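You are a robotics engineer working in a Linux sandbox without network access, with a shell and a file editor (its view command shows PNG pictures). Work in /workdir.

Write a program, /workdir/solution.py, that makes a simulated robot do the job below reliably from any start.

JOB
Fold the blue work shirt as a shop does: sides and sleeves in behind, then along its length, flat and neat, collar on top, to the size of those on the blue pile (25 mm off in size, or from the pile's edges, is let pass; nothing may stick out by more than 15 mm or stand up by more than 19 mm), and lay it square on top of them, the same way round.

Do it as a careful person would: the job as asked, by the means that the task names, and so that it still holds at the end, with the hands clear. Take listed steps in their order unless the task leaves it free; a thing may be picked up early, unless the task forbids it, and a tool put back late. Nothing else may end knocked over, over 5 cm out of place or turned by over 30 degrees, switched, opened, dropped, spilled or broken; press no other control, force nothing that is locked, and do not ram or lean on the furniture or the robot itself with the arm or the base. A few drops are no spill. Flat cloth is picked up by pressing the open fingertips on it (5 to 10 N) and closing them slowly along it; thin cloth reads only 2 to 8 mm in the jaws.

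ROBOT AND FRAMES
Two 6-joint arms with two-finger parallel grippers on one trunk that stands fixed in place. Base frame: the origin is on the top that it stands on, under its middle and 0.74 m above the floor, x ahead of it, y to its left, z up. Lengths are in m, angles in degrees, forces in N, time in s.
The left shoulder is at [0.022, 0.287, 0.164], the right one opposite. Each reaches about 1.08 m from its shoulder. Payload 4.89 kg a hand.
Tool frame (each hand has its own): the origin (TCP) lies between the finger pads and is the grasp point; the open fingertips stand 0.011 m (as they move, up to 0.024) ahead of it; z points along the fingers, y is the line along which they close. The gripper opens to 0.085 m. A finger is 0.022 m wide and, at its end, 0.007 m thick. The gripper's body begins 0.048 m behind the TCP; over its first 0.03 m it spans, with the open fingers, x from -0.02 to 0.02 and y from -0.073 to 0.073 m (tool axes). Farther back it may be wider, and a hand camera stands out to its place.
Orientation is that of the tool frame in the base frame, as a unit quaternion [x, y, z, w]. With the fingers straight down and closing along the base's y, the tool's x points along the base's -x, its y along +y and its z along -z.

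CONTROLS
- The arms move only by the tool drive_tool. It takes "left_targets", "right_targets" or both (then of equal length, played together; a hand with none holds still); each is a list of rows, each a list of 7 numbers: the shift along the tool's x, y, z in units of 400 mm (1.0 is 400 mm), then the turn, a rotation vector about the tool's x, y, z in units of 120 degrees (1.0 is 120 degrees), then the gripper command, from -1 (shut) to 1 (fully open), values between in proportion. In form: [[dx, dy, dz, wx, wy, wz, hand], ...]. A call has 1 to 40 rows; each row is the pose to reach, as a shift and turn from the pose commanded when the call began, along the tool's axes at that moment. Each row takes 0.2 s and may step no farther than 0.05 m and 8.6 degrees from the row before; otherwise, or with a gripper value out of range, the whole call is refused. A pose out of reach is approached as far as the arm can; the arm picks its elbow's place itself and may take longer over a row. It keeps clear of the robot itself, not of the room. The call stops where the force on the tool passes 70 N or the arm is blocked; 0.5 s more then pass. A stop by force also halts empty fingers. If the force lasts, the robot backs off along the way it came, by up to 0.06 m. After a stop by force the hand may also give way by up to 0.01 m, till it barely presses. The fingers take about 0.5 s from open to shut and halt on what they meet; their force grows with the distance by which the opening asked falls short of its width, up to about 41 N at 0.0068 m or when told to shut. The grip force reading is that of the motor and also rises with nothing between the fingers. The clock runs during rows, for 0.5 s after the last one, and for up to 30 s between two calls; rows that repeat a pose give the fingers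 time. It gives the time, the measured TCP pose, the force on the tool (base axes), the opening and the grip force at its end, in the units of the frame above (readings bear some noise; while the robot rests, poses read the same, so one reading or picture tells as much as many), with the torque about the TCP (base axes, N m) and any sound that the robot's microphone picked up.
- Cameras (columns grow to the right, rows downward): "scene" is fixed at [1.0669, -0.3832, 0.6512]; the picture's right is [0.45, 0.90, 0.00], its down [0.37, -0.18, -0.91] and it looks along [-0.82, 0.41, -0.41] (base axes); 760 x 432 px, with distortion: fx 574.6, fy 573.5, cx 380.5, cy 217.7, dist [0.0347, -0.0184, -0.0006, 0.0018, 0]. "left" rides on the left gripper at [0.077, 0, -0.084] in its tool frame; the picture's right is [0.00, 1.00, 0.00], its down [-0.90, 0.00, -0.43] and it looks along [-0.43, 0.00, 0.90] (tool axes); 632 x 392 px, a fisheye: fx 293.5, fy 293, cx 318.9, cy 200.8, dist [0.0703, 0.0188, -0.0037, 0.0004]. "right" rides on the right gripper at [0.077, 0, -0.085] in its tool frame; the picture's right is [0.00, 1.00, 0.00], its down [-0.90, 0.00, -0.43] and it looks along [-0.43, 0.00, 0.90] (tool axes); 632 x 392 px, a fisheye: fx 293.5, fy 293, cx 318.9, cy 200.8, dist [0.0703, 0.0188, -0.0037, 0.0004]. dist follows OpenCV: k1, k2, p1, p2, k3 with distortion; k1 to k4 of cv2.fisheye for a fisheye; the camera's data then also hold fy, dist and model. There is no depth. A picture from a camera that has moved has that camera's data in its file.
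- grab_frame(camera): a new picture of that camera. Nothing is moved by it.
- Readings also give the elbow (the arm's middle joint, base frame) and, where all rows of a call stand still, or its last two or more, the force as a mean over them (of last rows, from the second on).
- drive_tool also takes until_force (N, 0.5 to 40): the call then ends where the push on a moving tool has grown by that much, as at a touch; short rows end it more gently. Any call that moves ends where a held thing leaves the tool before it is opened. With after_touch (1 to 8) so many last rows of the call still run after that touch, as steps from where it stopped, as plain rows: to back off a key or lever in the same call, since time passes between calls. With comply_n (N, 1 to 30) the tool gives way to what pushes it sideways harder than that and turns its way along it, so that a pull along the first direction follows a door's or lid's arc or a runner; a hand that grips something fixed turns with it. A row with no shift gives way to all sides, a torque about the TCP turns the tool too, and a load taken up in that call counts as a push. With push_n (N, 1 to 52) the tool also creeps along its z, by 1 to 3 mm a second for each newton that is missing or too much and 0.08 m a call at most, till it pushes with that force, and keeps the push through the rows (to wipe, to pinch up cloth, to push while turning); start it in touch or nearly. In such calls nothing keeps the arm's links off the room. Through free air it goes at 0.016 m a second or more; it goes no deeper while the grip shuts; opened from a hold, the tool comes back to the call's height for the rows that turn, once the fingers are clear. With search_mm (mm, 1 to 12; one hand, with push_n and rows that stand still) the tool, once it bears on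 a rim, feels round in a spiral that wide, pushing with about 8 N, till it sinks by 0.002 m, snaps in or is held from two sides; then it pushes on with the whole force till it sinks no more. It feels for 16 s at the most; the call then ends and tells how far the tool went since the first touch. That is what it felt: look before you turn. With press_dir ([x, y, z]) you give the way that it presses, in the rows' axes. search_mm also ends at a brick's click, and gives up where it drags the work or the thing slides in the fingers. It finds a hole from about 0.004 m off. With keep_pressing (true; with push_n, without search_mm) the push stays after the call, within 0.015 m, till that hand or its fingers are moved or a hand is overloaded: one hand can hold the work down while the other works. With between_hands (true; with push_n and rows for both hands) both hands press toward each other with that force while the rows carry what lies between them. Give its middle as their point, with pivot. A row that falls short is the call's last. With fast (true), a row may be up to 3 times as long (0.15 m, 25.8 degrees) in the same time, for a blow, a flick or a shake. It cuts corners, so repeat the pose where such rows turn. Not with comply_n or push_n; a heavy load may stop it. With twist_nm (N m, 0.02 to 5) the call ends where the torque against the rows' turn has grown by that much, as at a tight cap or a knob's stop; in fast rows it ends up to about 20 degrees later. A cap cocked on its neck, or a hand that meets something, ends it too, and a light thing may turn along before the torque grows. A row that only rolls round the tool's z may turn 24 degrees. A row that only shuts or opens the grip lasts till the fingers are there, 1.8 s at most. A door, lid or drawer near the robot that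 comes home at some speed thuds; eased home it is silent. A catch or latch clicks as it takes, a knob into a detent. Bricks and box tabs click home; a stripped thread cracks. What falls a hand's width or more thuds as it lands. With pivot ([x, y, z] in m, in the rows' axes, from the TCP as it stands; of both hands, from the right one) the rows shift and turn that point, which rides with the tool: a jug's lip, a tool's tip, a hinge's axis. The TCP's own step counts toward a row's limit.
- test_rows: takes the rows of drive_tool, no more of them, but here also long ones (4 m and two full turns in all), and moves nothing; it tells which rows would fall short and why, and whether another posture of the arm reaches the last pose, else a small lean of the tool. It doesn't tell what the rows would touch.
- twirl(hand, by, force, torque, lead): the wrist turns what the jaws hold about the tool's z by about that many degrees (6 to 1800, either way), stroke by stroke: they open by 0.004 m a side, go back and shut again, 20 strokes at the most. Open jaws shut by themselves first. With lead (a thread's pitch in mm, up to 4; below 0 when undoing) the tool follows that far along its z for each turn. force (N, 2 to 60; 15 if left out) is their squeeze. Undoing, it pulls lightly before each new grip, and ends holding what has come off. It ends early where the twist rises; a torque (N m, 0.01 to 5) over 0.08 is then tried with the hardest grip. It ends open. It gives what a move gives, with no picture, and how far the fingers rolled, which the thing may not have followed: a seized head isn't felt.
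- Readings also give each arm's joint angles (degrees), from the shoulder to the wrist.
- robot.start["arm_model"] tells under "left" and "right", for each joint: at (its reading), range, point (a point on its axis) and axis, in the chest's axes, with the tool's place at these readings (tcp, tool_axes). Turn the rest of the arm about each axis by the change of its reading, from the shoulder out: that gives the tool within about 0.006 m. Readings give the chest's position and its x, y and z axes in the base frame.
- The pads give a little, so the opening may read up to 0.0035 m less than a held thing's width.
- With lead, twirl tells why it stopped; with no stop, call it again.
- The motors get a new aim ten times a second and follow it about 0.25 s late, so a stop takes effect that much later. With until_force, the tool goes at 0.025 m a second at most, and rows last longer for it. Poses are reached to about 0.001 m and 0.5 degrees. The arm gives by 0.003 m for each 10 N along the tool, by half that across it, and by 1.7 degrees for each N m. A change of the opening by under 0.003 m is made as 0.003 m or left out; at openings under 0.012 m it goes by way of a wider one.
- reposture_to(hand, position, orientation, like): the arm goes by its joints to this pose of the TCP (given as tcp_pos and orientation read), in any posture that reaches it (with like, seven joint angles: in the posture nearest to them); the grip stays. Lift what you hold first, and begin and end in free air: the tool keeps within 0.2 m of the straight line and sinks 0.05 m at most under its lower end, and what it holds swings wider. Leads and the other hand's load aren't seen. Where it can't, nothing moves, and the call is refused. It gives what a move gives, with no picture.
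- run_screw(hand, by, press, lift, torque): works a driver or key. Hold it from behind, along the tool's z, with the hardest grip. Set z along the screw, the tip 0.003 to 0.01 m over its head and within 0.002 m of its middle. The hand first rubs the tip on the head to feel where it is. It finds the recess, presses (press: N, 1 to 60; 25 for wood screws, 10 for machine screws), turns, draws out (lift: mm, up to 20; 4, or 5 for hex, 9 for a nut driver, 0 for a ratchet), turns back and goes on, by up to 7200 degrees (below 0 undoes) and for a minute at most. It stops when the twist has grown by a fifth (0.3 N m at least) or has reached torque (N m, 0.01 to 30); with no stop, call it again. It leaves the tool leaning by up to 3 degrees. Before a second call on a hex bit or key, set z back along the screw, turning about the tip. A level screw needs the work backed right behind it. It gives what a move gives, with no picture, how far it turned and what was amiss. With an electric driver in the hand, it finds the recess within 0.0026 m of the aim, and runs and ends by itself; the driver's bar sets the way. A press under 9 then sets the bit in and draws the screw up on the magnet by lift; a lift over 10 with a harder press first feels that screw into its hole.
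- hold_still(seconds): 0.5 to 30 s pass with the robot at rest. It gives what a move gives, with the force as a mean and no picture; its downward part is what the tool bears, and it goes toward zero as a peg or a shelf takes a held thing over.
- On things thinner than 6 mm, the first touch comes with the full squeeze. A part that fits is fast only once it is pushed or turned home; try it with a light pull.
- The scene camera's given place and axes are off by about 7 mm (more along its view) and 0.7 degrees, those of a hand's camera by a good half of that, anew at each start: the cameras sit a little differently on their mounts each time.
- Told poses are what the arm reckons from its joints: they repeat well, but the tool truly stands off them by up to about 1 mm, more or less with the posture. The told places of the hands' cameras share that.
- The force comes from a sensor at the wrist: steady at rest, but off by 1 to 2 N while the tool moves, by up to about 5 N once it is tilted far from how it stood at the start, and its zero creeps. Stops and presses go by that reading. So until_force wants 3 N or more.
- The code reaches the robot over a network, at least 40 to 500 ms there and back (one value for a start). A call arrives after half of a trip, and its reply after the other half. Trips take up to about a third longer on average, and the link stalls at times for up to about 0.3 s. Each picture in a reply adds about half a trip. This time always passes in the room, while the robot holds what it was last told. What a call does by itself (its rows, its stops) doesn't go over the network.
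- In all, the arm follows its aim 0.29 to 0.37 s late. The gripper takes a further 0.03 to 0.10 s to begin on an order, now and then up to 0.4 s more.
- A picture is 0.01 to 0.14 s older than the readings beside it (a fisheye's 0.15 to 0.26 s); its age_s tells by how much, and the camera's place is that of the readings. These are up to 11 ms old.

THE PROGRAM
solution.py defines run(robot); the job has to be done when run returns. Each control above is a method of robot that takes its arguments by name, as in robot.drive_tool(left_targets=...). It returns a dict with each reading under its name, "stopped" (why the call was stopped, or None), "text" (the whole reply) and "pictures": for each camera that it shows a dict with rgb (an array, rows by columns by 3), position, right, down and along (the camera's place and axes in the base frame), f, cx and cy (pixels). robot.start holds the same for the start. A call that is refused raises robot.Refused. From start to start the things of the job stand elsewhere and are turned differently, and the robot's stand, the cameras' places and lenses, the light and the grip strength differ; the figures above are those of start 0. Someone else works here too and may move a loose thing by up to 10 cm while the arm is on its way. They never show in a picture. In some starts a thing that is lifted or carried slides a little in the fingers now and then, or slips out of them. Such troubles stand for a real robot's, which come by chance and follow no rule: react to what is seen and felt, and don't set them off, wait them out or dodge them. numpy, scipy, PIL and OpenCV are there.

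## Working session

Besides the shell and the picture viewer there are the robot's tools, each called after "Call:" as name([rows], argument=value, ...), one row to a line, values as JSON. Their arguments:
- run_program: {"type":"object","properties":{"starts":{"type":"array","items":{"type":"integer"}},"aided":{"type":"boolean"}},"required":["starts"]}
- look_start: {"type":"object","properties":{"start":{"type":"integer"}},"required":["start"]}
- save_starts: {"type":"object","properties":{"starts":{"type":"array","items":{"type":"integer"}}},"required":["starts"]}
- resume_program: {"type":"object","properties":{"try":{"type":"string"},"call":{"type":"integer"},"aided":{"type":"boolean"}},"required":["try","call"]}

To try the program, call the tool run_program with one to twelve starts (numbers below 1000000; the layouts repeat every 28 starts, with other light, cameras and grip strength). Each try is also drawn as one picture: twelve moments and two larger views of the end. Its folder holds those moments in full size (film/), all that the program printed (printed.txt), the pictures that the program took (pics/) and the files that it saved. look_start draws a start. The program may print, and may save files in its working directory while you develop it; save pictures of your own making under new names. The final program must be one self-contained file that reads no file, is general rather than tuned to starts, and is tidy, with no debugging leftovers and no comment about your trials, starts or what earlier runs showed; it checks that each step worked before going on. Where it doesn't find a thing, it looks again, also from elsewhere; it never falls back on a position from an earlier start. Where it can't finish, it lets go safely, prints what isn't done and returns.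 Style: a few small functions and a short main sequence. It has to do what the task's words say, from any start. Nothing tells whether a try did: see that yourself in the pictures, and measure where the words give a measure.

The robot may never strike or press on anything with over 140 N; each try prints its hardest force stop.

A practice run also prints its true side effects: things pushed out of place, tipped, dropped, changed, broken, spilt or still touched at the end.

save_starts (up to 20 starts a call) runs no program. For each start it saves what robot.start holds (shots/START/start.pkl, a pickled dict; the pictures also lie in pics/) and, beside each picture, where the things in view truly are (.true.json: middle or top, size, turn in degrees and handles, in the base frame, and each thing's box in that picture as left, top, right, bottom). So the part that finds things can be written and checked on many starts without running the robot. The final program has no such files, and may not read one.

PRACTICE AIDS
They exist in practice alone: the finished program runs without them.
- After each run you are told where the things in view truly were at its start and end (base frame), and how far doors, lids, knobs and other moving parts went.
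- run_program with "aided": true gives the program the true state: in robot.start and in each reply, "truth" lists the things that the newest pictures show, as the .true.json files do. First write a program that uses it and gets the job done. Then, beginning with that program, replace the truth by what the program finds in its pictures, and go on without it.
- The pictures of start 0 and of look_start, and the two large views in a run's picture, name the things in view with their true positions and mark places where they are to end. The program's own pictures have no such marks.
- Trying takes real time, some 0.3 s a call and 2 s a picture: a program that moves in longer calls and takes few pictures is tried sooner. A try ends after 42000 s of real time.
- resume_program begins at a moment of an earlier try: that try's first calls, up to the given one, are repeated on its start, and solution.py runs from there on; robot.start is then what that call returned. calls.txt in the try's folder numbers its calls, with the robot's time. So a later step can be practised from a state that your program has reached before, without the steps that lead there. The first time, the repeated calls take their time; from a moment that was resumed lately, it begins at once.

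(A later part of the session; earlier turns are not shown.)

View /workdir/v/a.png

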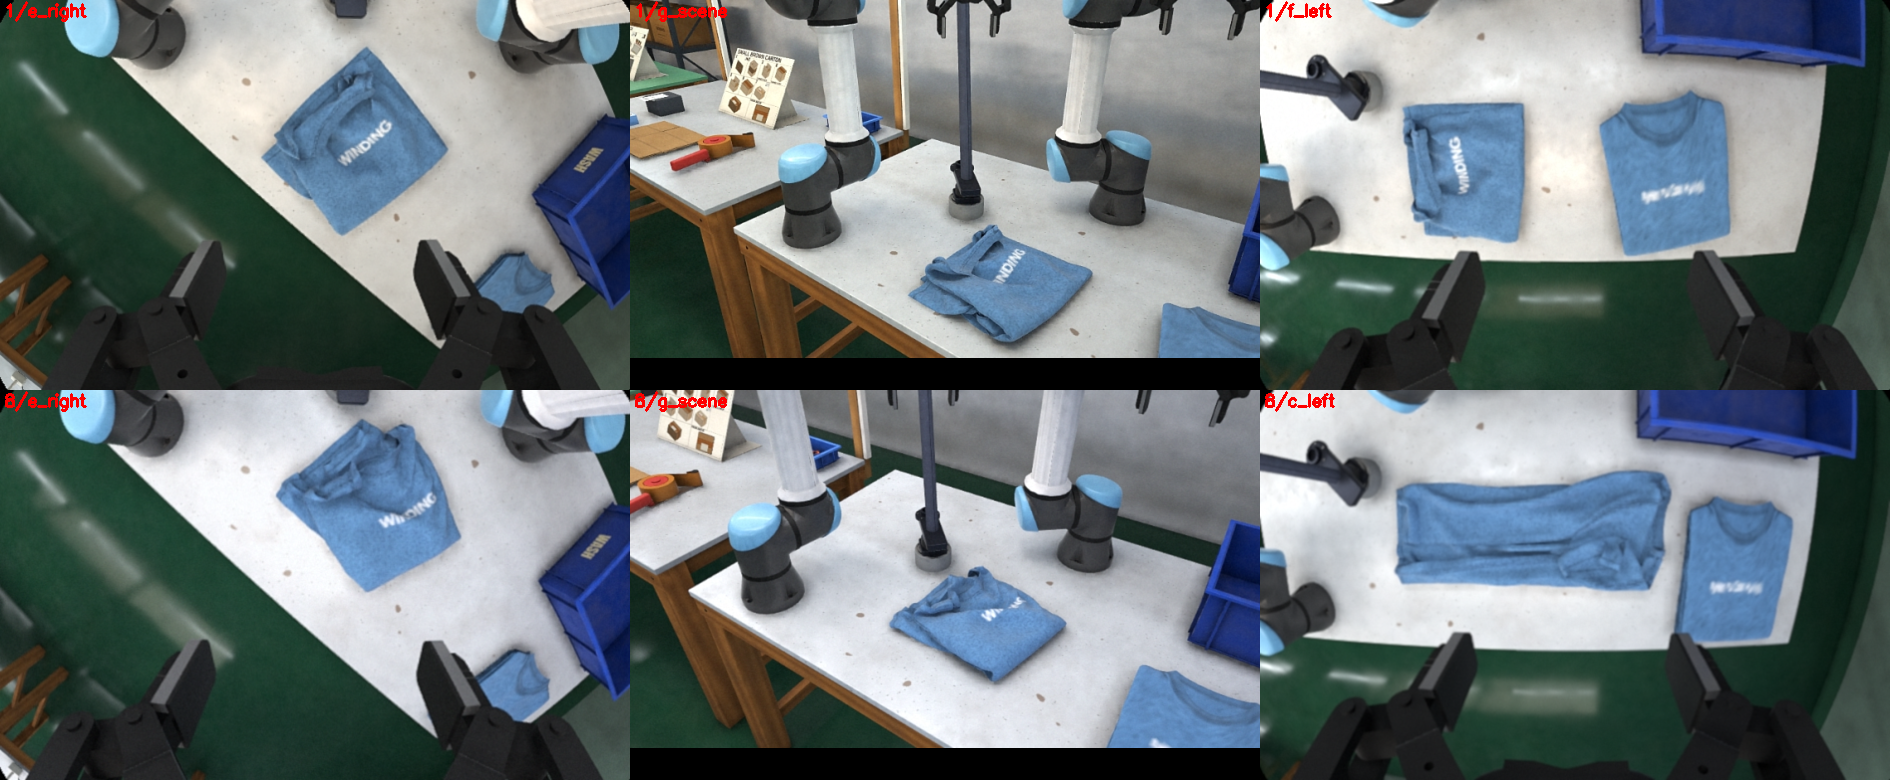

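```bash
cd /workdir; ls; ls runs; cat lib.py; cat lib2.py
```

```text
e1.py
e2.py
e3.py
e4.py
e5.py
e6.py
e7.py
e8.py
kin.py
lib.py
lib2.py
mk.sh
mock.py
montage.py
o1.py
ov.py
pics
pk.py
pv.sh
runs
shots
solution.py
start0
uv.py
uv2.py
v
zoom.py
003_start1
004_start0
005_start0
005_start1
005_start10
005_start11
005_start2
005_start3
005_start4
005_start5
005_start6
005_start7
005_start8
005_start9
006_start1
007_start17
008_start13
008_start17
008_start2
008_start4
008_start7
008_start8
009_start13
009_start17
009_start2
009_start4
009_start7
009_start8
010_start3
011_start5
012_start1
012_start2
012_start3
012_start4
012_start6
012_start8
013_start1
013_start2
013_start3
013_start4
013_start6
013_start8
import numpy as np, cv2, pickle, time, os
from scipy.spatial.transform import Rotation as Rot, Slerp
HANDS=('left','right')
def down(yaw=0.0, tilt=0.0, roll=0.0):
    """fingers down; yaw about base z; tilt>0 swings the fingers toward the yaw heading"""
    return Rot.from_euler('z',yaw,degrees=True)*Rot.from_euler('y',-tilt,degrees=True)*Rot.from_euler('x',roll,degrees=True)*Rot.from_quat([0,1,0,0])
def project(pic,P):
    P=np.asarray(P,float)
    d=P-np.asarray(pic['position'])
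    x,y,z=d@np.asarray(pic['right']),d@np.asarray(pic['down']),d@np.asarray(pic['along'])
    k=pic['dist']
    if pic['model']=='fisheye':
        r=np.hypot(x,y)+1e-12; th=np.arctan2(r,z); t2=th*th
        s=th*(1+t2*(k[0]+t2*(k[1]+t2*(k[2]+t2*k[3]))))/r
        u,v=x*s,y*s; bad=th>1.25
    else:
        bad=z<0.01; z=np.maximum(z,0.01); a,b=x/z,y/z; r2=a*a+b*b; bad|=r2>1.2
        s=1+r2*(k[0]+r2*(k[1]+r2*k[4]))
        u=a*s+2*k[2]*a*b+k[3]*(r2+2*a*a); v=b*s+k[2]*(r2+2*b*b)+2*k[3]*a*b
    uv=np.stack([pic['cx']+pic['f']*u,pic['cy']+pic['fy']*v],-1)
    uv[bad]=-1e4
    return uv
def rays(pic,uv):
    uv=np.asarray(uv,float); shp=uv.shape[:-1]; uv=uv.reshape(-1,1,2)
    K=np.array([[pic['f'],0,pic['cx']],[0,pic['fy'],pic['cy']],[0,0,1.]])
    k=np.asarray(pic['dist'],float)
    n=(cv2.fisheye.undistortPoints(uv,K,k) if pic['model']=='fisheye' else cv2.undistortPoints(uv,K,k)).reshape(-1,2)
    d=n[:,:1]*np.asarray(pic['right'])+n[:,1:]*np.asarray(pic['down'])+np.asarray(pic['along'])
    return (d/np.linalg.norm(d,axis=1,keepdims=True)).reshape(*shp,3)
def onplane(pic,uv,z=0.0):
    d=rays(pic,uv); p=np.asarray(pic['position'])
    return p+d*((z-p[2])/d[...,2:])
def ortho(pic,x0,x1,y0,y1,res=0.002,z=0.0):
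    """top view: rows run toward -x, columns toward -y"""
    X,Y=np.meshgrid(np.arange(x1,x0,-res),np.arange(y1,y0,-res),indexing='ij')
    uv=project(pic,np.stack([X,Y,np.full_like(X,z)],-1)).astype(np.float32)
    return cv2.remap(pic['rgb'],uv[...,0],uv[...,1],cv2.INTER_LINEAR)
class Rig:
    def __init__(s,robot):
        s.r=robot; s.last=robot.start; s.p={};s.R={};s.g={}
        for h in HANDS:
            s.sync(h); w=s.last[h+'_gripper_width']; s.g[h]=-1.0 if w<0.015 else min(1.0,w/0.085*2-1)
    def sync(s,h):
        s.p[h]=np.array(s.last[h+'_tcp_pos']); s.R[h]=Rot.from_quat(s.last[h+'_orientation'])
    def rows(s,h,path):
        Ri=s.R[h].inv()
        return [[*map(float,Ri.apply(p-s.p[h])/0.4),*map(float,(Ri*R).as_rotvec(degrees=True)/120),float(g)] for p,R,g in path]
    def play(s,paths,**kw):
        n=len(next(iter(paths.values())))
        i=0
        while i<n:
            j=i+1
            while j<n and j-i<40 and all((s.R[h].inv()*paths[h][j][1]).magnitude()<2.9 for h in paths): j+=1
            s.last=s.r.drive_tool(**{h+'_targets':s.rows(h,P[i:j]) for h,P in paths.items()},**kw)
            for h,P in paths.items():
                s.p[h],s.R[h],s.g[h]=P[j-1]
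                err=np.linalg.norm(s.p[h]-s.last[h+'_tcp_pos'])
                if s.last['stopped'] or 'push_n' in kw or err>0.012:
                    if 'push_n' not in kw: log('  resync',h,round(err,4),s.last['stopped'],[l for l in s.last['text'].split('\n') if 'reach' in l or 'short' in l])
                    s.sync(h)
            if s.last['stopped']: break
            i=j
        return s.last
    def plan(s,ways,step=0.045,turn=8.0,hold=0):
        """ways: hand -> list of (p,R,g), any None keeps; legs are synchronous"""
        cur={h:(s.p[h],s.R[h],s.g[h]) for h in ways}; paths={h:[] for h in ways}
        for k in range(len(next(iter(ways.values())))):
            nxt={}
            for h in ways:
                w=tuple(ways[h][k])+(None,)*3
                nxt[h]=(cur[h][0] if w[0] is None else np.array(w[0],float),cur[h][1] if w[1] is None else w[1],cur[h][2] if w[2] is None else w[2])
            st=step[k] if np.ndim(step) else step
            n=max(max(1,np.ceil(np.linalg.norm(nxt[h][0]-cur[h][0])/st),np.ceil(np.degrees((cur[h][1].inv()*nxt[h][1]).magnitude())/turn)) for h in ways)
            for h in ways:
                rv=(cur[h][1].inv()*nxt[h][1]).as_rotvec()
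                for t in np.arange(1,n+1)/n:
                    paths[h].append((cur[h][0]+t*(nxt[h][0]-cur[h][0]),cur[h][1]*Rot.from_rotvec(t*rv),cur[h][2]+t*(nxt[h][2]-cur[h][2])))
            cur=nxt
        for h in ways: paths[h]+=[paths[h][-1]]*hold
        return paths
    def go(s,step=0.045,turn=8.0,hold=0,kw={},**ways):
        return s.play(s.plan(ways,step,turn,hold),**kw)
    def snap(s,cam,name=None):
        r=s.r.grab_frame(camera=cam); pic=r['pictures'][cam]
        if name:
            d=dict(pic); d['truth']=r.get('truth'); d['read']={k:v for k,v in s.last.items() if k not in('pictures','arm_model')}
            pickle.dump(d,open(f'{name}_{cam}.pkl','wb'))
        return pic
def shirt(g):
    for t in g.last.get('truth') or []:
        if t['name']=='blue work shirt': return t
def say(g,tag):
    L=g.last
    log(tag,'t',L['time_s'],'wall %.0f'%(time.time()-T0),*[f"| {h[0]} {L[h+'_tcp_pos']} w{L[h+'_gripper_width']} F{L[h+'_wrist_force']}" for h in HANDS],L['stopped'] or '')
T0=time.time()
def tip(w): return float(np.interp(w,[0,0.017,0.034,0.051,0.068,0.085],[0.0239,0.0242,0.0232,0.0209,0.0166,0.011]))
def cmd(w): return w/0.085*2-1
SIDE={'left':1,'right':-1}
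OTHER={'left':'right','right':'left'}
def heading(h,p): return float(np.degrees(np.arctan2(p[1]-0.42*SIDE[h],p[0]-0.06)))
def near_yaw(h,p,yaw,period=180):
    r=heading(h,p); return r+(yaw-r+period/2)%period-period/2

def log(*a):
    with open('log.txt','a') as f: print(*a,file=f)
def truth(g,cam,name):
    r=g.r.grab_frame(camera=cam); t=[t for t in r['truth'] if t['name']=='blue work shirt']
    d=dict(r['pictures'][cam]); d['truth']=r['truth']; d['read']={k:v for k,v in g.last.items() if k not in('pictures','arm_model')}
    pickle.dump(d,open(f'{name}_{cam}.pkl','wb'))
    if t: log('   ',name,t[0]['own_corners'],t[0]['neck'],t[0]['lies_open']); return t[0]
def run(robot):
    try: main(robot)
    except Exception:
        import traceback; log(traceback.format_exc())
MOCK=False
class Frame:
    def __init__(s,th,d):
        s.th=th; a=np.radians(th); s.eu=np.array([np.cos(a),np.sin(a),0]); s.ew=np.array([-np.sin(a),np.cos(a),0]); s.o=-d*s.ew; s.d=d
    def at(s,u,w,z=0.0): return s.o+u*s.eu+w*s.ew+[0,0,z]
    def of(s,p): q=np.asarray(p)-s.o; return np.array([q@s.eu,q@s.ew])
    def R(s,yaw,toward=0,by=0):
        a=np.radians(s.th+toward); return Rot.from_rotvec(np.radians(by)*np.array([np.sin(a),-np.cos(a),0]))*down(s.th+yaw)
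def e(a): return np.array([np.cos(np.radians(a)),np.sin(np.radians(a))])
def corners(t,F,expect):
    if MOCK: return np.array(expect,float)
    return np.array([F.of(c) for c in t['own_corners']+[t['neck']]])
def pinch(g,W,w,z0=0.0,push=7):
    """W: hand -> (xyz,R); hands are already near"""
    up=lambda p,z:np.array([p[0],p[1],z])
    g.go(**{h:[(up(p,z0+0.09),R,cmd(w)),(up(p,z0+tip(w)+0.02),),(up(p,z0+tip(w)+0.004),)] for h,(p,R) in W.items()},step=[0.049,0.04,0.01])
    say(g,'at')
    g.play({h:[(g.p[h],g.R[h],cmd(v)) for v in(w,w,w*0.55,0)] for h in W},push_n=push)
    for h in W: g.g[h]=-1.0
    say(g,'pinched')
def VIEW(F,h): return (F.at(0.52,0.30,0.56),F.R(-90,-90,-8),1) if h=='left' else (F.at(0.16,0.20,0.54),F.R(-45,-45,-5),1)
def look(g,F,tag,hands=HANDS):
    for h in hands: t=truth(g,h,tag)
    if t and not MOCK: log('   uw',np.round([list(F.of(c))+[c[2]] for c in t['own_corners']+[t['neck']]],3).tolist(),t['top_z'])
    return t
def push_pile(g,F,u,w,yaw,to):
    s=1 if to>u else -1; R=F.R(yaw,0,0 if s>0 else 12); c=np.array([u,w])-s*0.154*e(yaw); a=c-s*0.035*e(yaw); b=c+[to-u,0]
    g.go(left=[(F.at(*a,0.2),R,1),(F.at(*a,0.02),),(F.at(*b,0.02),),(F.at(*(b-s*0.015*e(yaw)),0.02),),(F.at(*(b-s*0.03*e(yaw)),0.15),)],step=[0.049,0.04,0.02,0.02,0.049])
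def stretch(h,p,R):
    """shoulder-to-wrist distance that this pose asks for"""
    z=R.apply([0,0,1]); W=p-0.242*z-[0.06,0.42*SIDE[h],0.164]
    q=np.arctan2(W[1],W[0])+SIDE[h]*np.arcsin(min(1,0.134/np.hypot(*W[:2]))); l=np.array([-np.sin(q),np.cos(q),0]); k=np.cross(z,l)
    W=W-0.1*k/np.linalg.norm(k); return np.linalg.norm(W-(W@l)*l)
def reach(h,p,R,limit=0.80):
    a=np.radians(heading(h,p)); step=Rot.from_rotvec(np.radians(2)*np.array([np.sin(a),-np.cos(a),0]))
    for _ in range(40):
        if stretch(h,p,R)<limit: break
        R=step*R
    return p,R
```

```bash
cd /workdir; cat e8.py; cat mk.sh; cat mock.py; cat uv.py; cat uv2.py; cat zoom.py; cat pk.py; cat kin.py
```

```text
def TOP(h): return np.array((0.42,0.06+0.02*SIDE[h],1.0))
def to_top(h):
    t=TOP(h); y=heading(h,t); return [((t[0],t[1],0.7),down(y,55)),(t,down(y,95))]
def view1(o): s=SIDE[o]; return ((0.58,0.47*s+0.06,0.45),down(-105*s,60),1)
def take(g,o,P,tag,up=0.02):
    y=-90 if o=='left' else 80; R=down(y,60); a=R.apply([0,0,1]); a[2]=0; a/=np.linalg.norm(a); P=P+[0,0,up]
    g.go(**{o:[(P-0.15*a,R,1)]},step=0.049)
    t=truth(g,o,tag+'near')
    g.play({o:[(P+a*d,R,k) for d,k in[(-.11,1),(-.07,1),(-.04,1),(-.015,1),(0,1),(.005,1),(.008,0),(.01,-1),(.01,-1)]]})
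    say(g,tag+' took')
def spread(g,L,z=0.62):
    W={}
    for h in HANDS:
        s=SIDE[h]; hi=g.p[h][2]>g.p[OTHER[h]][2]
        W[h]=[((0.5,0.3*L*s+0.05,z+(0.36*L if hi else -0.36*L)),down(-40*s,70)),((0.5,0.5*L*s+0.1,z),down(-30*s,50))]
    return W
def swap(g,h,o,L):
    W=spread(g,L*0.85); s=SIDE[h]
    W[h]+=[(None,None,1),((0.55,0.4*s,0.6),down(-50*s,50)),view1(h)]
    W[o]+=[(None,)]+to_top(o)
    g.go(**W,step=0.049,hold=2); say(g,'swapped')
def main(robot):
    g=Rig(robot); t=shirt(g); c=np.array(t['centre'])
    start=int(os.getcwd().split('start')[-1]) if not MOCK else MOCK
    lane,d,pu,pv,pyaw={1:(0,0.435,0.65,-0.23,55),2:(1,0.45,0.8,-0.22,41),3:(2,0.445,0.6,-0.24,48),4:(3,0.45,0.69,-0.19,44),6:(4,0.39,0.77,-0.17,47),8:(5,0.445,0.72,-0.24,44)}[start%28]
    F=Frame(45,d); log('lane',lane)
    if MOCK: robot.d=d
    push_pile(g,F,pu,pv+d,pyaw-45,0.915); say(g,'pushed')
    h,o='right','left'; R=down(heading(h,c)); w,zt=0.045,0.08
    g.go(right=[((c[0],c[1],0.25),R,cmd(w)),((c[0],c[1],0.2),)],left=[((0.6,0.45,0.4),down(-40,20)),view1(o)],step=0.049)
    t=truth(g,'right','heap'); c=np.array(t['centre']) if not MOCK else c
    g.go(right=[((c[0],c[1],0.18),),((c[0],c[1],zt+0.02),),((c[0],c[1],zt+0.018),None,-1)],step=0.049,hold=2)
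    say(g,'g1')
    g.go(right=[((c[0],c[1],0.25),)]+to_top(h),step=0.049,hold=2); say(g,'up')
    for n in range(2):
        tag=f'h{n}'; t=truth(g,o,tag)
        C=np.array(t['own_corners']); k=int(np.argmin(C[:,2]))
        if MOCK: C[k]=g.p[h]-[0,0,[0.48,0.71][n]]
        take(g,o,C[k],tag)
        L=np.linalg.norm(g.p[h]-g.p[o]); log('k',k,'L',L)
        if n==0: swap(g,h,o,L); h,o=o,h
    # diagonal lay
    L=0.735; W={h:[] for h in HANDS}
    W['left'].append((F.at(0.62,0.15,0.80),F.R(-70,-70,70))); W['right'].append((F.at(0.25,0.08,0.42),F.R(20,20,55)))
    for w,z,by in[(0.03,0.52,25),(0.07,0.44,15),(0.31,0.22,0),(0.35,0.10,0)]:
        W['right'].append((F.at(0.15,w,z),F.R(0,0,by))); W['left'].append((F.at(0.15+L,w,z),F.R(-70,-45,by*1.4+8)))
    W['left']+=[(None,None,1),(F.at(0.82,0.32,0.3),),(F.at(0.55,0.28,0.48),F.R(-90,-90,-8),1)]; W['right']+=[(None,)]*3
    g.go(**W,step=0.045); say(g,'dlaid')
    t=look(g,F,'d',['left']); C=corners(t,F,[[0.13,0.29],[0.4,0.2],[0.85,0.29],[0.35,0.04],[0.72,0.1]])
    def fit(P,T):
        """template (a,b) -> table (u,w); P,T two points each"""
        P=np.array(P);T=np.array(T)[:,::-1]; z=lambda v:v[0]+1j*v[1]; r=z(P[1]-P[0])/z(T[1]-T[0]); log('   fit scale',round(abs(r),3)); r/=abs(r)
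        def f(a,b): q=z(P.mean(0))+r*(b+1j*a-z(T.mean(0))); return np.array([q.real,q.imag])
        return f,np.degrees(np.angle(r))
    f,ax=fit([C[4],C[3]],[(0,0.64),(-0.36,0.485)]); wo=[0.03,0.04,0.025,0.03,0.04,0.025][lane]
    p=f(-0.20,0.575); p[1]=max(p[1],0.02)
    pinch(g,{'left':(F.at(*p),F.R(ax))},wo)
    def lay(tag,D,uh,C,end,z0,rot=0,rel=0):
        """lift what both hands hold, hang it beyond the edge and drag it in"""
        W={h:[(g.p[h]+[0,0,0.12],)] for h in HANDS}
        def both(w,z,by,tw=(0,-70)):
            for h,q,t in(('right',np.zeros(2),tw[0]),('left',D*e(rot),tw[1])):
                W[h].append(reach(h,F.at(*(np.array([uh,end])+q+(w-end)*e(rot+90)),z),F.R(rot,t,by*(tw[0]!=0))))
        both(0.08,0.38,15); both(min(-0.05,C-z0-0.03),z0,45)
        g.go(**W,step=0.049,hold=1); say(g,'hang'); truth(g,'scene',tag); W={h:[] for h in HANDS}
        both(C-z0+0.02,z0-0.02,35); both(min(end-0.03,C-0.09),0.09,0); both(end,0.035,rel,(-90,-90))
        g.go(**W,step=0.04,hold=1); say(g,'laid'); release()
    def release(hands=HANDS,op=0.035):
        g.go(**{h:[(g.p[h]+[0,0,0.003],None,cmd(op)),(g.p[h]-0.05*g.R[h].apply([0,0,1]),),reach(h,g.p[h]+[0,0,0.2],g.R[h]),VIEW(F,h)] for h in hands},step=[0.002,0.025,0.049,0.049]); say(g,'released')
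    lay('ha',0.545,0.13,0.49,0.38,0.54)
    t=look(g,F,'a'); C=corners(t,F,[[0.13,0.33],[0.12,0.04],[0.6,0.0],[0.55,0.4],[0.74,0.25]])
    f,ax=fit([C[1],C[4]],[(-0.212,0.012),(0,0.64)])
    pinch(g,{'right':(F.at(*f(-0.14,0.025)),F.R(ax)),'left':(F.at(*f(-0.14,0.60)),F.R(ax))},wo)
    end,rot,rel=[(0.39,0,0),(0.39,4,0),(0.38,0,20),(0.40,5,0),(0.37,3,0),(0.41,2,0)][lane]
    lay('hb',0.575,0.11,end+0.035,end,0.50,rot,rel)
    t=look(g,F,'b'); C=corners(t,F,[[0.11,0.04],[0.1,0.3],[0.55,0.2],[0.55,0],[0.735,0.25]])
    f,ax=fit([C[0],C[4]],[(-0.212,0.012),(0,0.64)])
    # second side
    a3=-0.14; two=lane in(2,4)
    if two: T={'right':(-0.195,0.025),'left':(-0.19,0.58)}
    else:
        a=-0.33
        while f(a,0.575+0.68*(a+0.2))[1]<0.025 and a<-0.2: a+=0.005
        T={'right':(-0.195,0.025),'left':(a,0.575+0.68*(a+0.2))}
    log('side',T)
    pinch(g,{h:(F.at(*f(*T[h])),F.R(ax)) for h in HANDS},wo)
    rel=[0,25,25,0,0,25][lane]
    def arc(h,t,over=0.0):
        r=a3-T[h][0]+0.008; return (F.at(*f(a3-r*np.cos(t)+over,T[h][1]),max(0.034,0.024+0.8*r*np.sin(t))),F.R(ax,ax-90,rel*t/np.pi))
    g.go(**{h:[arc(h,t) for t in np.radians([45,90,135,180])] for h in HANDS},step=0.025,hold=1); say(g,'side'); release()
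    t=look(g,F,'c')
    if two:
        p=corners(t,F,[[0.11,0.04],[0.1,0.3],[0.55,0.2],[0.55,0.03],[0.735,0.25]])[3]+[-0.005,0.025]; p[1]=max(p[1],0.02)
        pinch(g,{'left':(F.at(*p),F.R(ax))},wo)
        g.go(left=[(F.at(*f(-0.17,0.48),0.12),),(F.at(*f(-0.04,0.48),0.13),),(F.at(*f(0.055,0.48),0.04),)],step=0.03,hold=1); release(['left'])
        look(g,F,'c2')
    # length
    along=lane%2==0
    T={'right':(-0.115,0.605),'left':(0.115,0.605)}
    pinch(g,{'right':(F.at(*f(*T['right'])),F.R(ax,ax,16)),'left':(F.at(*f(*T['left'])),F.R(ax-90*along))},wo,0.003)
    W={h:[] for h in HANDS}; sl=0.07
    for b,z,by in[(0.56,0.16,15),(0.40+sl,0.33,10),(0.22+sl,0.27,0),(0.03+sl,0.10,0),(-0.02+sl,0.04,0)]:
        for h in HANDS: W[h].append((F.at(*f(T[h][0],b),z),F.R(ax,ax,by) if h=='right' else F.R(ax-90*along,90,15)))
    g.go(**W,step=0.035,hold=1); say(g,'length'); release()
    t=look(g,F,'e'); C=corners(t,F,[[0,0]]*4+[[0.11,0.25]])
    fe=C[4]+0.355*e(ax)
    to=max(pu,fe[0]+0.19); push_pile(g,F,0.915,pv+d,pyaw-45,to); say(g,'pushed')
    g.go(left=[VIEW(F,'left')],step=0.049); look(g,F,'f',['left'])
    r=g.r.grab_frame(camera='left'); P=[t for t in r['truth'] if t['name'].startswith('folded')]
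    pc,py=(F.of(P[0]['centre']),(P[0]['yaw']-45+45)%90-45) if P else (np.array([to,pv+d]),pyaw-45); log('pile',P)
    pinch(g,{h:(F.at(*(fe-0.025*e(ax)+SIDE[h]*0.11*e(ax+90))),F.R(ax+(-90 if h=='left' else 90)*(lane<3))) for h in HANDS},0.045,0.015)
    W={h:[] for h in HANDS}; y0={h:ax+(-90 if h=='left' else 90)*(lane<3) for h in HANDS}
    def hold(c,yaw,z,by):
        for h in HANDS: W[h].append(reach(h,F.at(*(c+SIDE[h]*0.11*e(yaw+90)),z),F.R(y0[h]+yaw-ax)))
    m=fe-0.025*e(ax); yl=py-90
    hold(m+[0,0],ax,0.12,0); hold(m+[-0.03,-0.03],ax-20,0.32,10); hold(pc-0.2*e(yl),yl,0.47,30)
    g.go(**W,step=0.035,hold=1); say(g,'carried'); truth(g,'scene','hc'); W={h:[] for h in HANDS}
    hold(pc-0.17*e(yl),yl,0.40,25); hold(pc+0.13*e(yl),yl,0.12,15); hold(pc+0.165*e(yl),yl,0.08,15)
    g.go(**W,step=0.03,hold=1); say(g,'placed'); release(op=0.045)
    look(g,F,'g'); truth(g,'scene','g')
#!/bin/bash
cat lib.py "$@" > solution.py
# kinematic dry run: checks rows and reach, no cloth
import numpy as np,pickle,copy,kin,json
from scipy.spatial.transform import Rotation as Rot
class Mock:
    class Refused(Exception): pass
    def __init__(s,i):
        s.start=pickle.load(open(f'/workdir/shots/{i}/start.pkl','rb'))
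        s.start['truth']=json.load(open(f'/workdir/shots/{i}/pics/000_scene.true.json'))['things']
        s.st={k:v for k,v in s.start.items()}; s.n=0
    def drive_tool(s,**kw):
        s.n+=1; paths={h:[(np.array(s.st[h+'_tcp_pos']),Rot.from_quat(s.st[h+'_orientation']))] for h in('left','right')}
        for h in('left','right'):
            rows=kw.get(h+'_targets')
            if not rows: continue
            assert len(rows)<=40
            p=np.array(s.st[h+'_tcp_pos']);R=Rot.from_quat(s.st[h+'_orientation'])
            path=[(p,R)]+[(p+R.apply(np.array(r[:3])*.4),R*Rot.from_rotvec(np.array(r[3:6])*120,degrees=True)) for r in rows]
            m=3 if kw.get('fast') else 1
            for a,b in zip(path,path[1:]):
                assert np.linalg.norm(a[0]-b[0])<=0.05*m and np.degrees((a[1].inv()*b[1]).magnitude())<=8.6*m
            bad=kin.check(h,path); paths[h]=path
            if bad: print('BAD call',s.n,h,bad[:3],len(bad))
            s.st[h+'_tcp_pos']=list(np.round(path[-1][0],4));s.st[h+'_orientation']=list(path[-1][1].as_quat()); n=len(rows)
        s.clear(paths,n); s.st['time_s']+=0.2*n+0.7
        return dict(s.st)
    def clear(s,paths,n):
        worst={}
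        for i in range(1,n+1):
            B={h:kin.balls(h,*P[min(i,len(P)-1)]) for h,P in paths.items()}
            if any(b is None for b in B.values()): continue
            a,b=B['left'],B['right']
            c={'arms':(np.linalg.norm(a[:,None,:3]-b[None,:,:3],axis=2)-a[:,None,3]-b[None,:,3]).min()}
            for h,b in B.items():
                c['pole '+h]=(np.hypot(b[:,0]+0.05,b[:,1])-b[:,3]-np.where(b[:,2]-b[:,3]<0.11,0.06,0.02)).min()
                c['table '+h]=(b[:,2]-b[:,3]).min()+0.015
                if s.d:
                    u=(b[:,0]+b[:,1])*.7071; w=(b[:,1]-b[:,0])*.7071+s.d
                    c['crate '+h]=(np.linalg.norm(np.maximum([0.62-u,0.52-w,b[:,2]-0.16],0),axis=0)-b[:,3]).min()
                c['self '+h]=(np.linalg.norm(b[:10,None,:3]-b[None,28:,:3],axis=2)-b[:10,None,3]-b[None,28:,3]).min()
            for k,v in c.items():
                if v<0.02 and v<worst.get(k,(9,))[0]: worst[k]=(round(float(v),3),i)
        if worst: print('NEAR call',s.n,worst)
    d=None
    def grab_frame(s,camera):
        s.st['time_s']+=0.2; d=dict(s.st)
        p=np.array(max(s.st['left_tcp_pos'],s.st['right_tcp_pos'],key=lambda p:p[2]))
        d['truth']=[dict(name='blue work shirt',own_corners=[p,p-[0.03,0.04,0.48],p-[0,0,0.65],p-[0.02,0,0.85]],neck=0,lies_open=0,centre=[0,0,0])]
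        return d
    def hold_still(s,seconds): return dict(s.st)
if __name__=='__main__':
    import sys,os,solution
    os.makedirs('/tmp/mock',exist_ok=True); os.chdir('/tmp/mock')
    solution.say=lambda g,t:print(t,round(g.last['time_s'],1),end='; '); solution.log=lambda *a:print(*a) if 'Traceback' in str(a[0]) else 0
    for i in sys.argv[1:]:
        solution.MOCK=int(i) or 28; solution.run(Mock(int(i))); print()
from lib import *
from montage import montage
import sys
S=np.sqrt(.5)
def xy(u,v): return (u-v)*S,(u+v)*S
def uvtop(fs,u0=-0.25,u1=1.25,v0=-0.55,v1=0.45,res=0.003,z=0.0,grid=True,marks=True):
    ps=[pickle.load(open(f,'rb')) if isinstance(f,str) else f for f in fs]
    V,U=np.meshgrid(np.arange(v1,v0,-res),np.arange(u0,u1,res),indexing='ij'); X,Y=xy(U,V)
    P=np.stack([X,Y,np.full_like(X,z)],-1); o=[];d=[]
    for p in ps:
        m=project(p,P).astype(np.float32); i=cv2.remap(p['rgb'],m[...,0],m[...,1],cv2.INTER_LINEAR); o.append(i)
        d.append(np.hypot(X-p['position'][0],Y-p['position'][1])+9*(i.sum(2)==0)+1.0*(i.max(2)<50))
    im=np.take_along_axis(np.array(o),np.argmin(d,0)[None,...,None],0)[0][...,::-1].copy()
    f=lambda u,v:(int((u-u0)/res),int((v1-v)/res))
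    if grid:
      for u in range(-3,14):
        for v in range(-6,6): cv2.circle(im,f(u/10,v/10),2 if u%5==0 and v%5==0 else 1,(0,0,255) if u%5==0 and v%5==0 else (0,200,255),-1)
    for t in (ps[0].get('truth') or []) if marks else []:
        if t['name']=='blue work shirt':
            for k,c in enumerate(t['own_corners']+[t['neck']]):
                q=f((c[0]+c[1])*S,(c[1]-c[0])*S); cv2.circle(im,q,2,(0,0,255),-1); cv2.putText(im,'HhSsN'[k],(q[0]+4,q[1]),0,0.45,(0,0,255),1)
    return im
if __name__=='__main__':
    import glob
    montage([uvtop(glob.glob(f'{a}_[lr]*.pkl')) for a in sys.argv[1:]],3,'v/a.png',labels=[a.split('_start')[-1] for a in sys.argv[1:]])
from uv import *
import glob,os
# uv2.py run stages... : one row per lane
run=sys.argv[1]; ims=[];lab=[]
for d in sorted(glob.glob(f'runs/{run}_start*')):
    for st in sys.argv[2:]:
        fs=glob.glob(f'{d}/{st}_[lr]*.pkl')
        ims.append(uvtop(fs,-0.1,1.0,-0.6,0.2,0.0025) if fs else np.zeros((10,10,3),np.uint8)); lab.append(d.split('start')[-1]+' '+st)
n=len(sys.argv)-2
montage(ims,n if n>2 else 4 if n==2 else 3,'v/a.png',labels=lab)
from uv import *
import glob
# zoom.py cols res u0 u1 v0 v1 patterns...
a=sys.argv; fs=a[7:]
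montage([uvtop(glob.glob(f+'*.pkl'),*map(float,a[3:7]),float(a[2])) for f in fs],int(a[1]),'v/a.png',labels=[f.split('start')[-1] for f in fs])
import sys,pickle,cv2,numpy as np,os
from montage import montage
def load(f,up=True):
    p=pickle.load(open(f,'rb')); im=p['rgb'][...,::-1].copy()
    if up and p['down'][2]>0.5: im=im[::-1,::-1].copy()
    return im
if __name__=='__main__':
    fs=sys.argv[3:]
    montage([load(f) for f in fs],int(sys.argv[1]),'v/a.png',int(sys.argv[2]),[f.split('_start')[-1][:-4] for f in fs])
import numpy as np
from scipy.spatial.transform import Rotation as Rot
LIM=np.array([[-170,170],[-95,112],[2,164],[-66,273],[-170,170],[-175,175]])
def ik(hand,p,R,flip=False):
    """joint angles (6) and link points; None when out of reach"""
    m=np.array([1,-1,1.]) if hand=='left' else np.ones(3)
    M=R.as_matrix(); z=M[:,2]*m; x=M[:,0]*m
    B=np.array([0.06,-0.42,0.164]); W=np.asarray(p)*m-0.242*z-B
    d=np.hypot(W[0],W[1])
    if d<0.135: return None
    q1=np.arctan2(W[1],W[0])-np.arcsin(0.134/d)
    f=np.array([np.cos(q1),np.sin(q1),0]); l=np.array([-f[1],f[0],0]); up=np.array([0,0,1.])
    k=np.cross(z,l); n=np.linalg.norm(k); k=k/n*(-1 if flip else 1)
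    q5=np.arctan2(n*(-1 if flip else 1),z@l)
    W1=W-0.1*k; r,h=W1@f,W1[2]
    c=(r*r+h*h-0.425**2-0.392**2)/(2*0.425*0.392)
    if abs(c)>1: return None
    q3=np.arccos(c); q2=np.arctan2(r,h)-np.arctan2(0.392*np.sin(q3),0.425+0.392*c)
    q4=q2+q3+np.pi/2-np.arctan2(k@f,k[2]); q4=(q4+np.radians(76))%(2*np.pi)-np.radians(76)
    q6=np.arctan2(np.cross(-k,x)@z,-k@x)
    E=0.425*(np.sin(q2)*f+np.cos(q2)*up)
    pts=np.array([0.138*l,E+0.138*l,E+0.007*l,W1-0.127*l,W1,W,W+0.1*z,W+0.2*z,W+0.242*z,W+0.158*z+0.077*x])+B
    return np.degrees([q1,q2,q3,q4,q5,q6]),pts*m
def check(hand,path):
    out=[];prev=None
    for i,(p,R,*_) in enumerate(path):
        s=ik(hand,p,R)
        if s is None: out.append((i,'reach'));continue
        q=s[0]
        if ((q<LIM[:,0]+3)|(q>LIM[:,1]-3)).any() or q[4]<12: out.append((i,'limit',np.round(q)))
        if prev is not None and np.abs(q-prev).max()>30: out.append((i,'jump',np.round(q-prev)))
        prev=q
    return out
def balls(hand,p,R):
    s=ik(hand,p,R)
    if s is None: return None
    P=s[1]; out=[]
    for i,j,r,n in[(0,1,0.055,10),(2,3,0.045,10),(3,4,0.05,4),(4,5,0.05,4),(5,6,0.045,4),(6,7,0.04,3)]:
        out+=[[*(P[i]+t*(P[j]-P[i])),r] for t in np.linspace(0,1,n)]
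    out[-1][3]=0.025
    y=R.apply([0,1,0]); z=R.apply([0,0,1])
    out+=[[*P[9],0.025],[*(p-0.06*z+0.045*y),0.02],[*(p-0.06*z-0.045*y),0.02]]
    return np.array(out)
if __name__=='__main__':
    from lib import down
    Q=Rot.from_quat
    print(ik('right',[0.4502,-0.019,0.7498],Q([0,0.866,0,0.5]))[0],'48.1, 2.8, 55.4, 107.3, 130.2, 29.1')
    print(ik('left',[0.4498,0.5,0.35],Q([0.578,0.58,-0.406,0.406]))[0],'-54.0, 6.7, 92.4, 33.3, 56.3, -166.0')
    print(ik('left',[0.5429,0.1414,0.3293],Q([0,1,0,0]))[0],'16.1, 6.7, 85.5, 92.2, 90.0, 16.1')
    for h,s in(('right',-1),('left',1)):
      for xy in [(0.4,0),(0.35,0.15*s),(0.45,0.1*s),(0.6,-0.15)]:
        yaw=np.degrees(np.arctan2(xy[1]-0.42*s,xy[0]-.06))
        print(h,xy,[(t,round(max([z for z in np.arange(0,1.4,0.01) if ik(h,(*xy,z),down(yaw,t)) is not None]+[0]),2)) for t in(0,45,70,90,110,130)])
```

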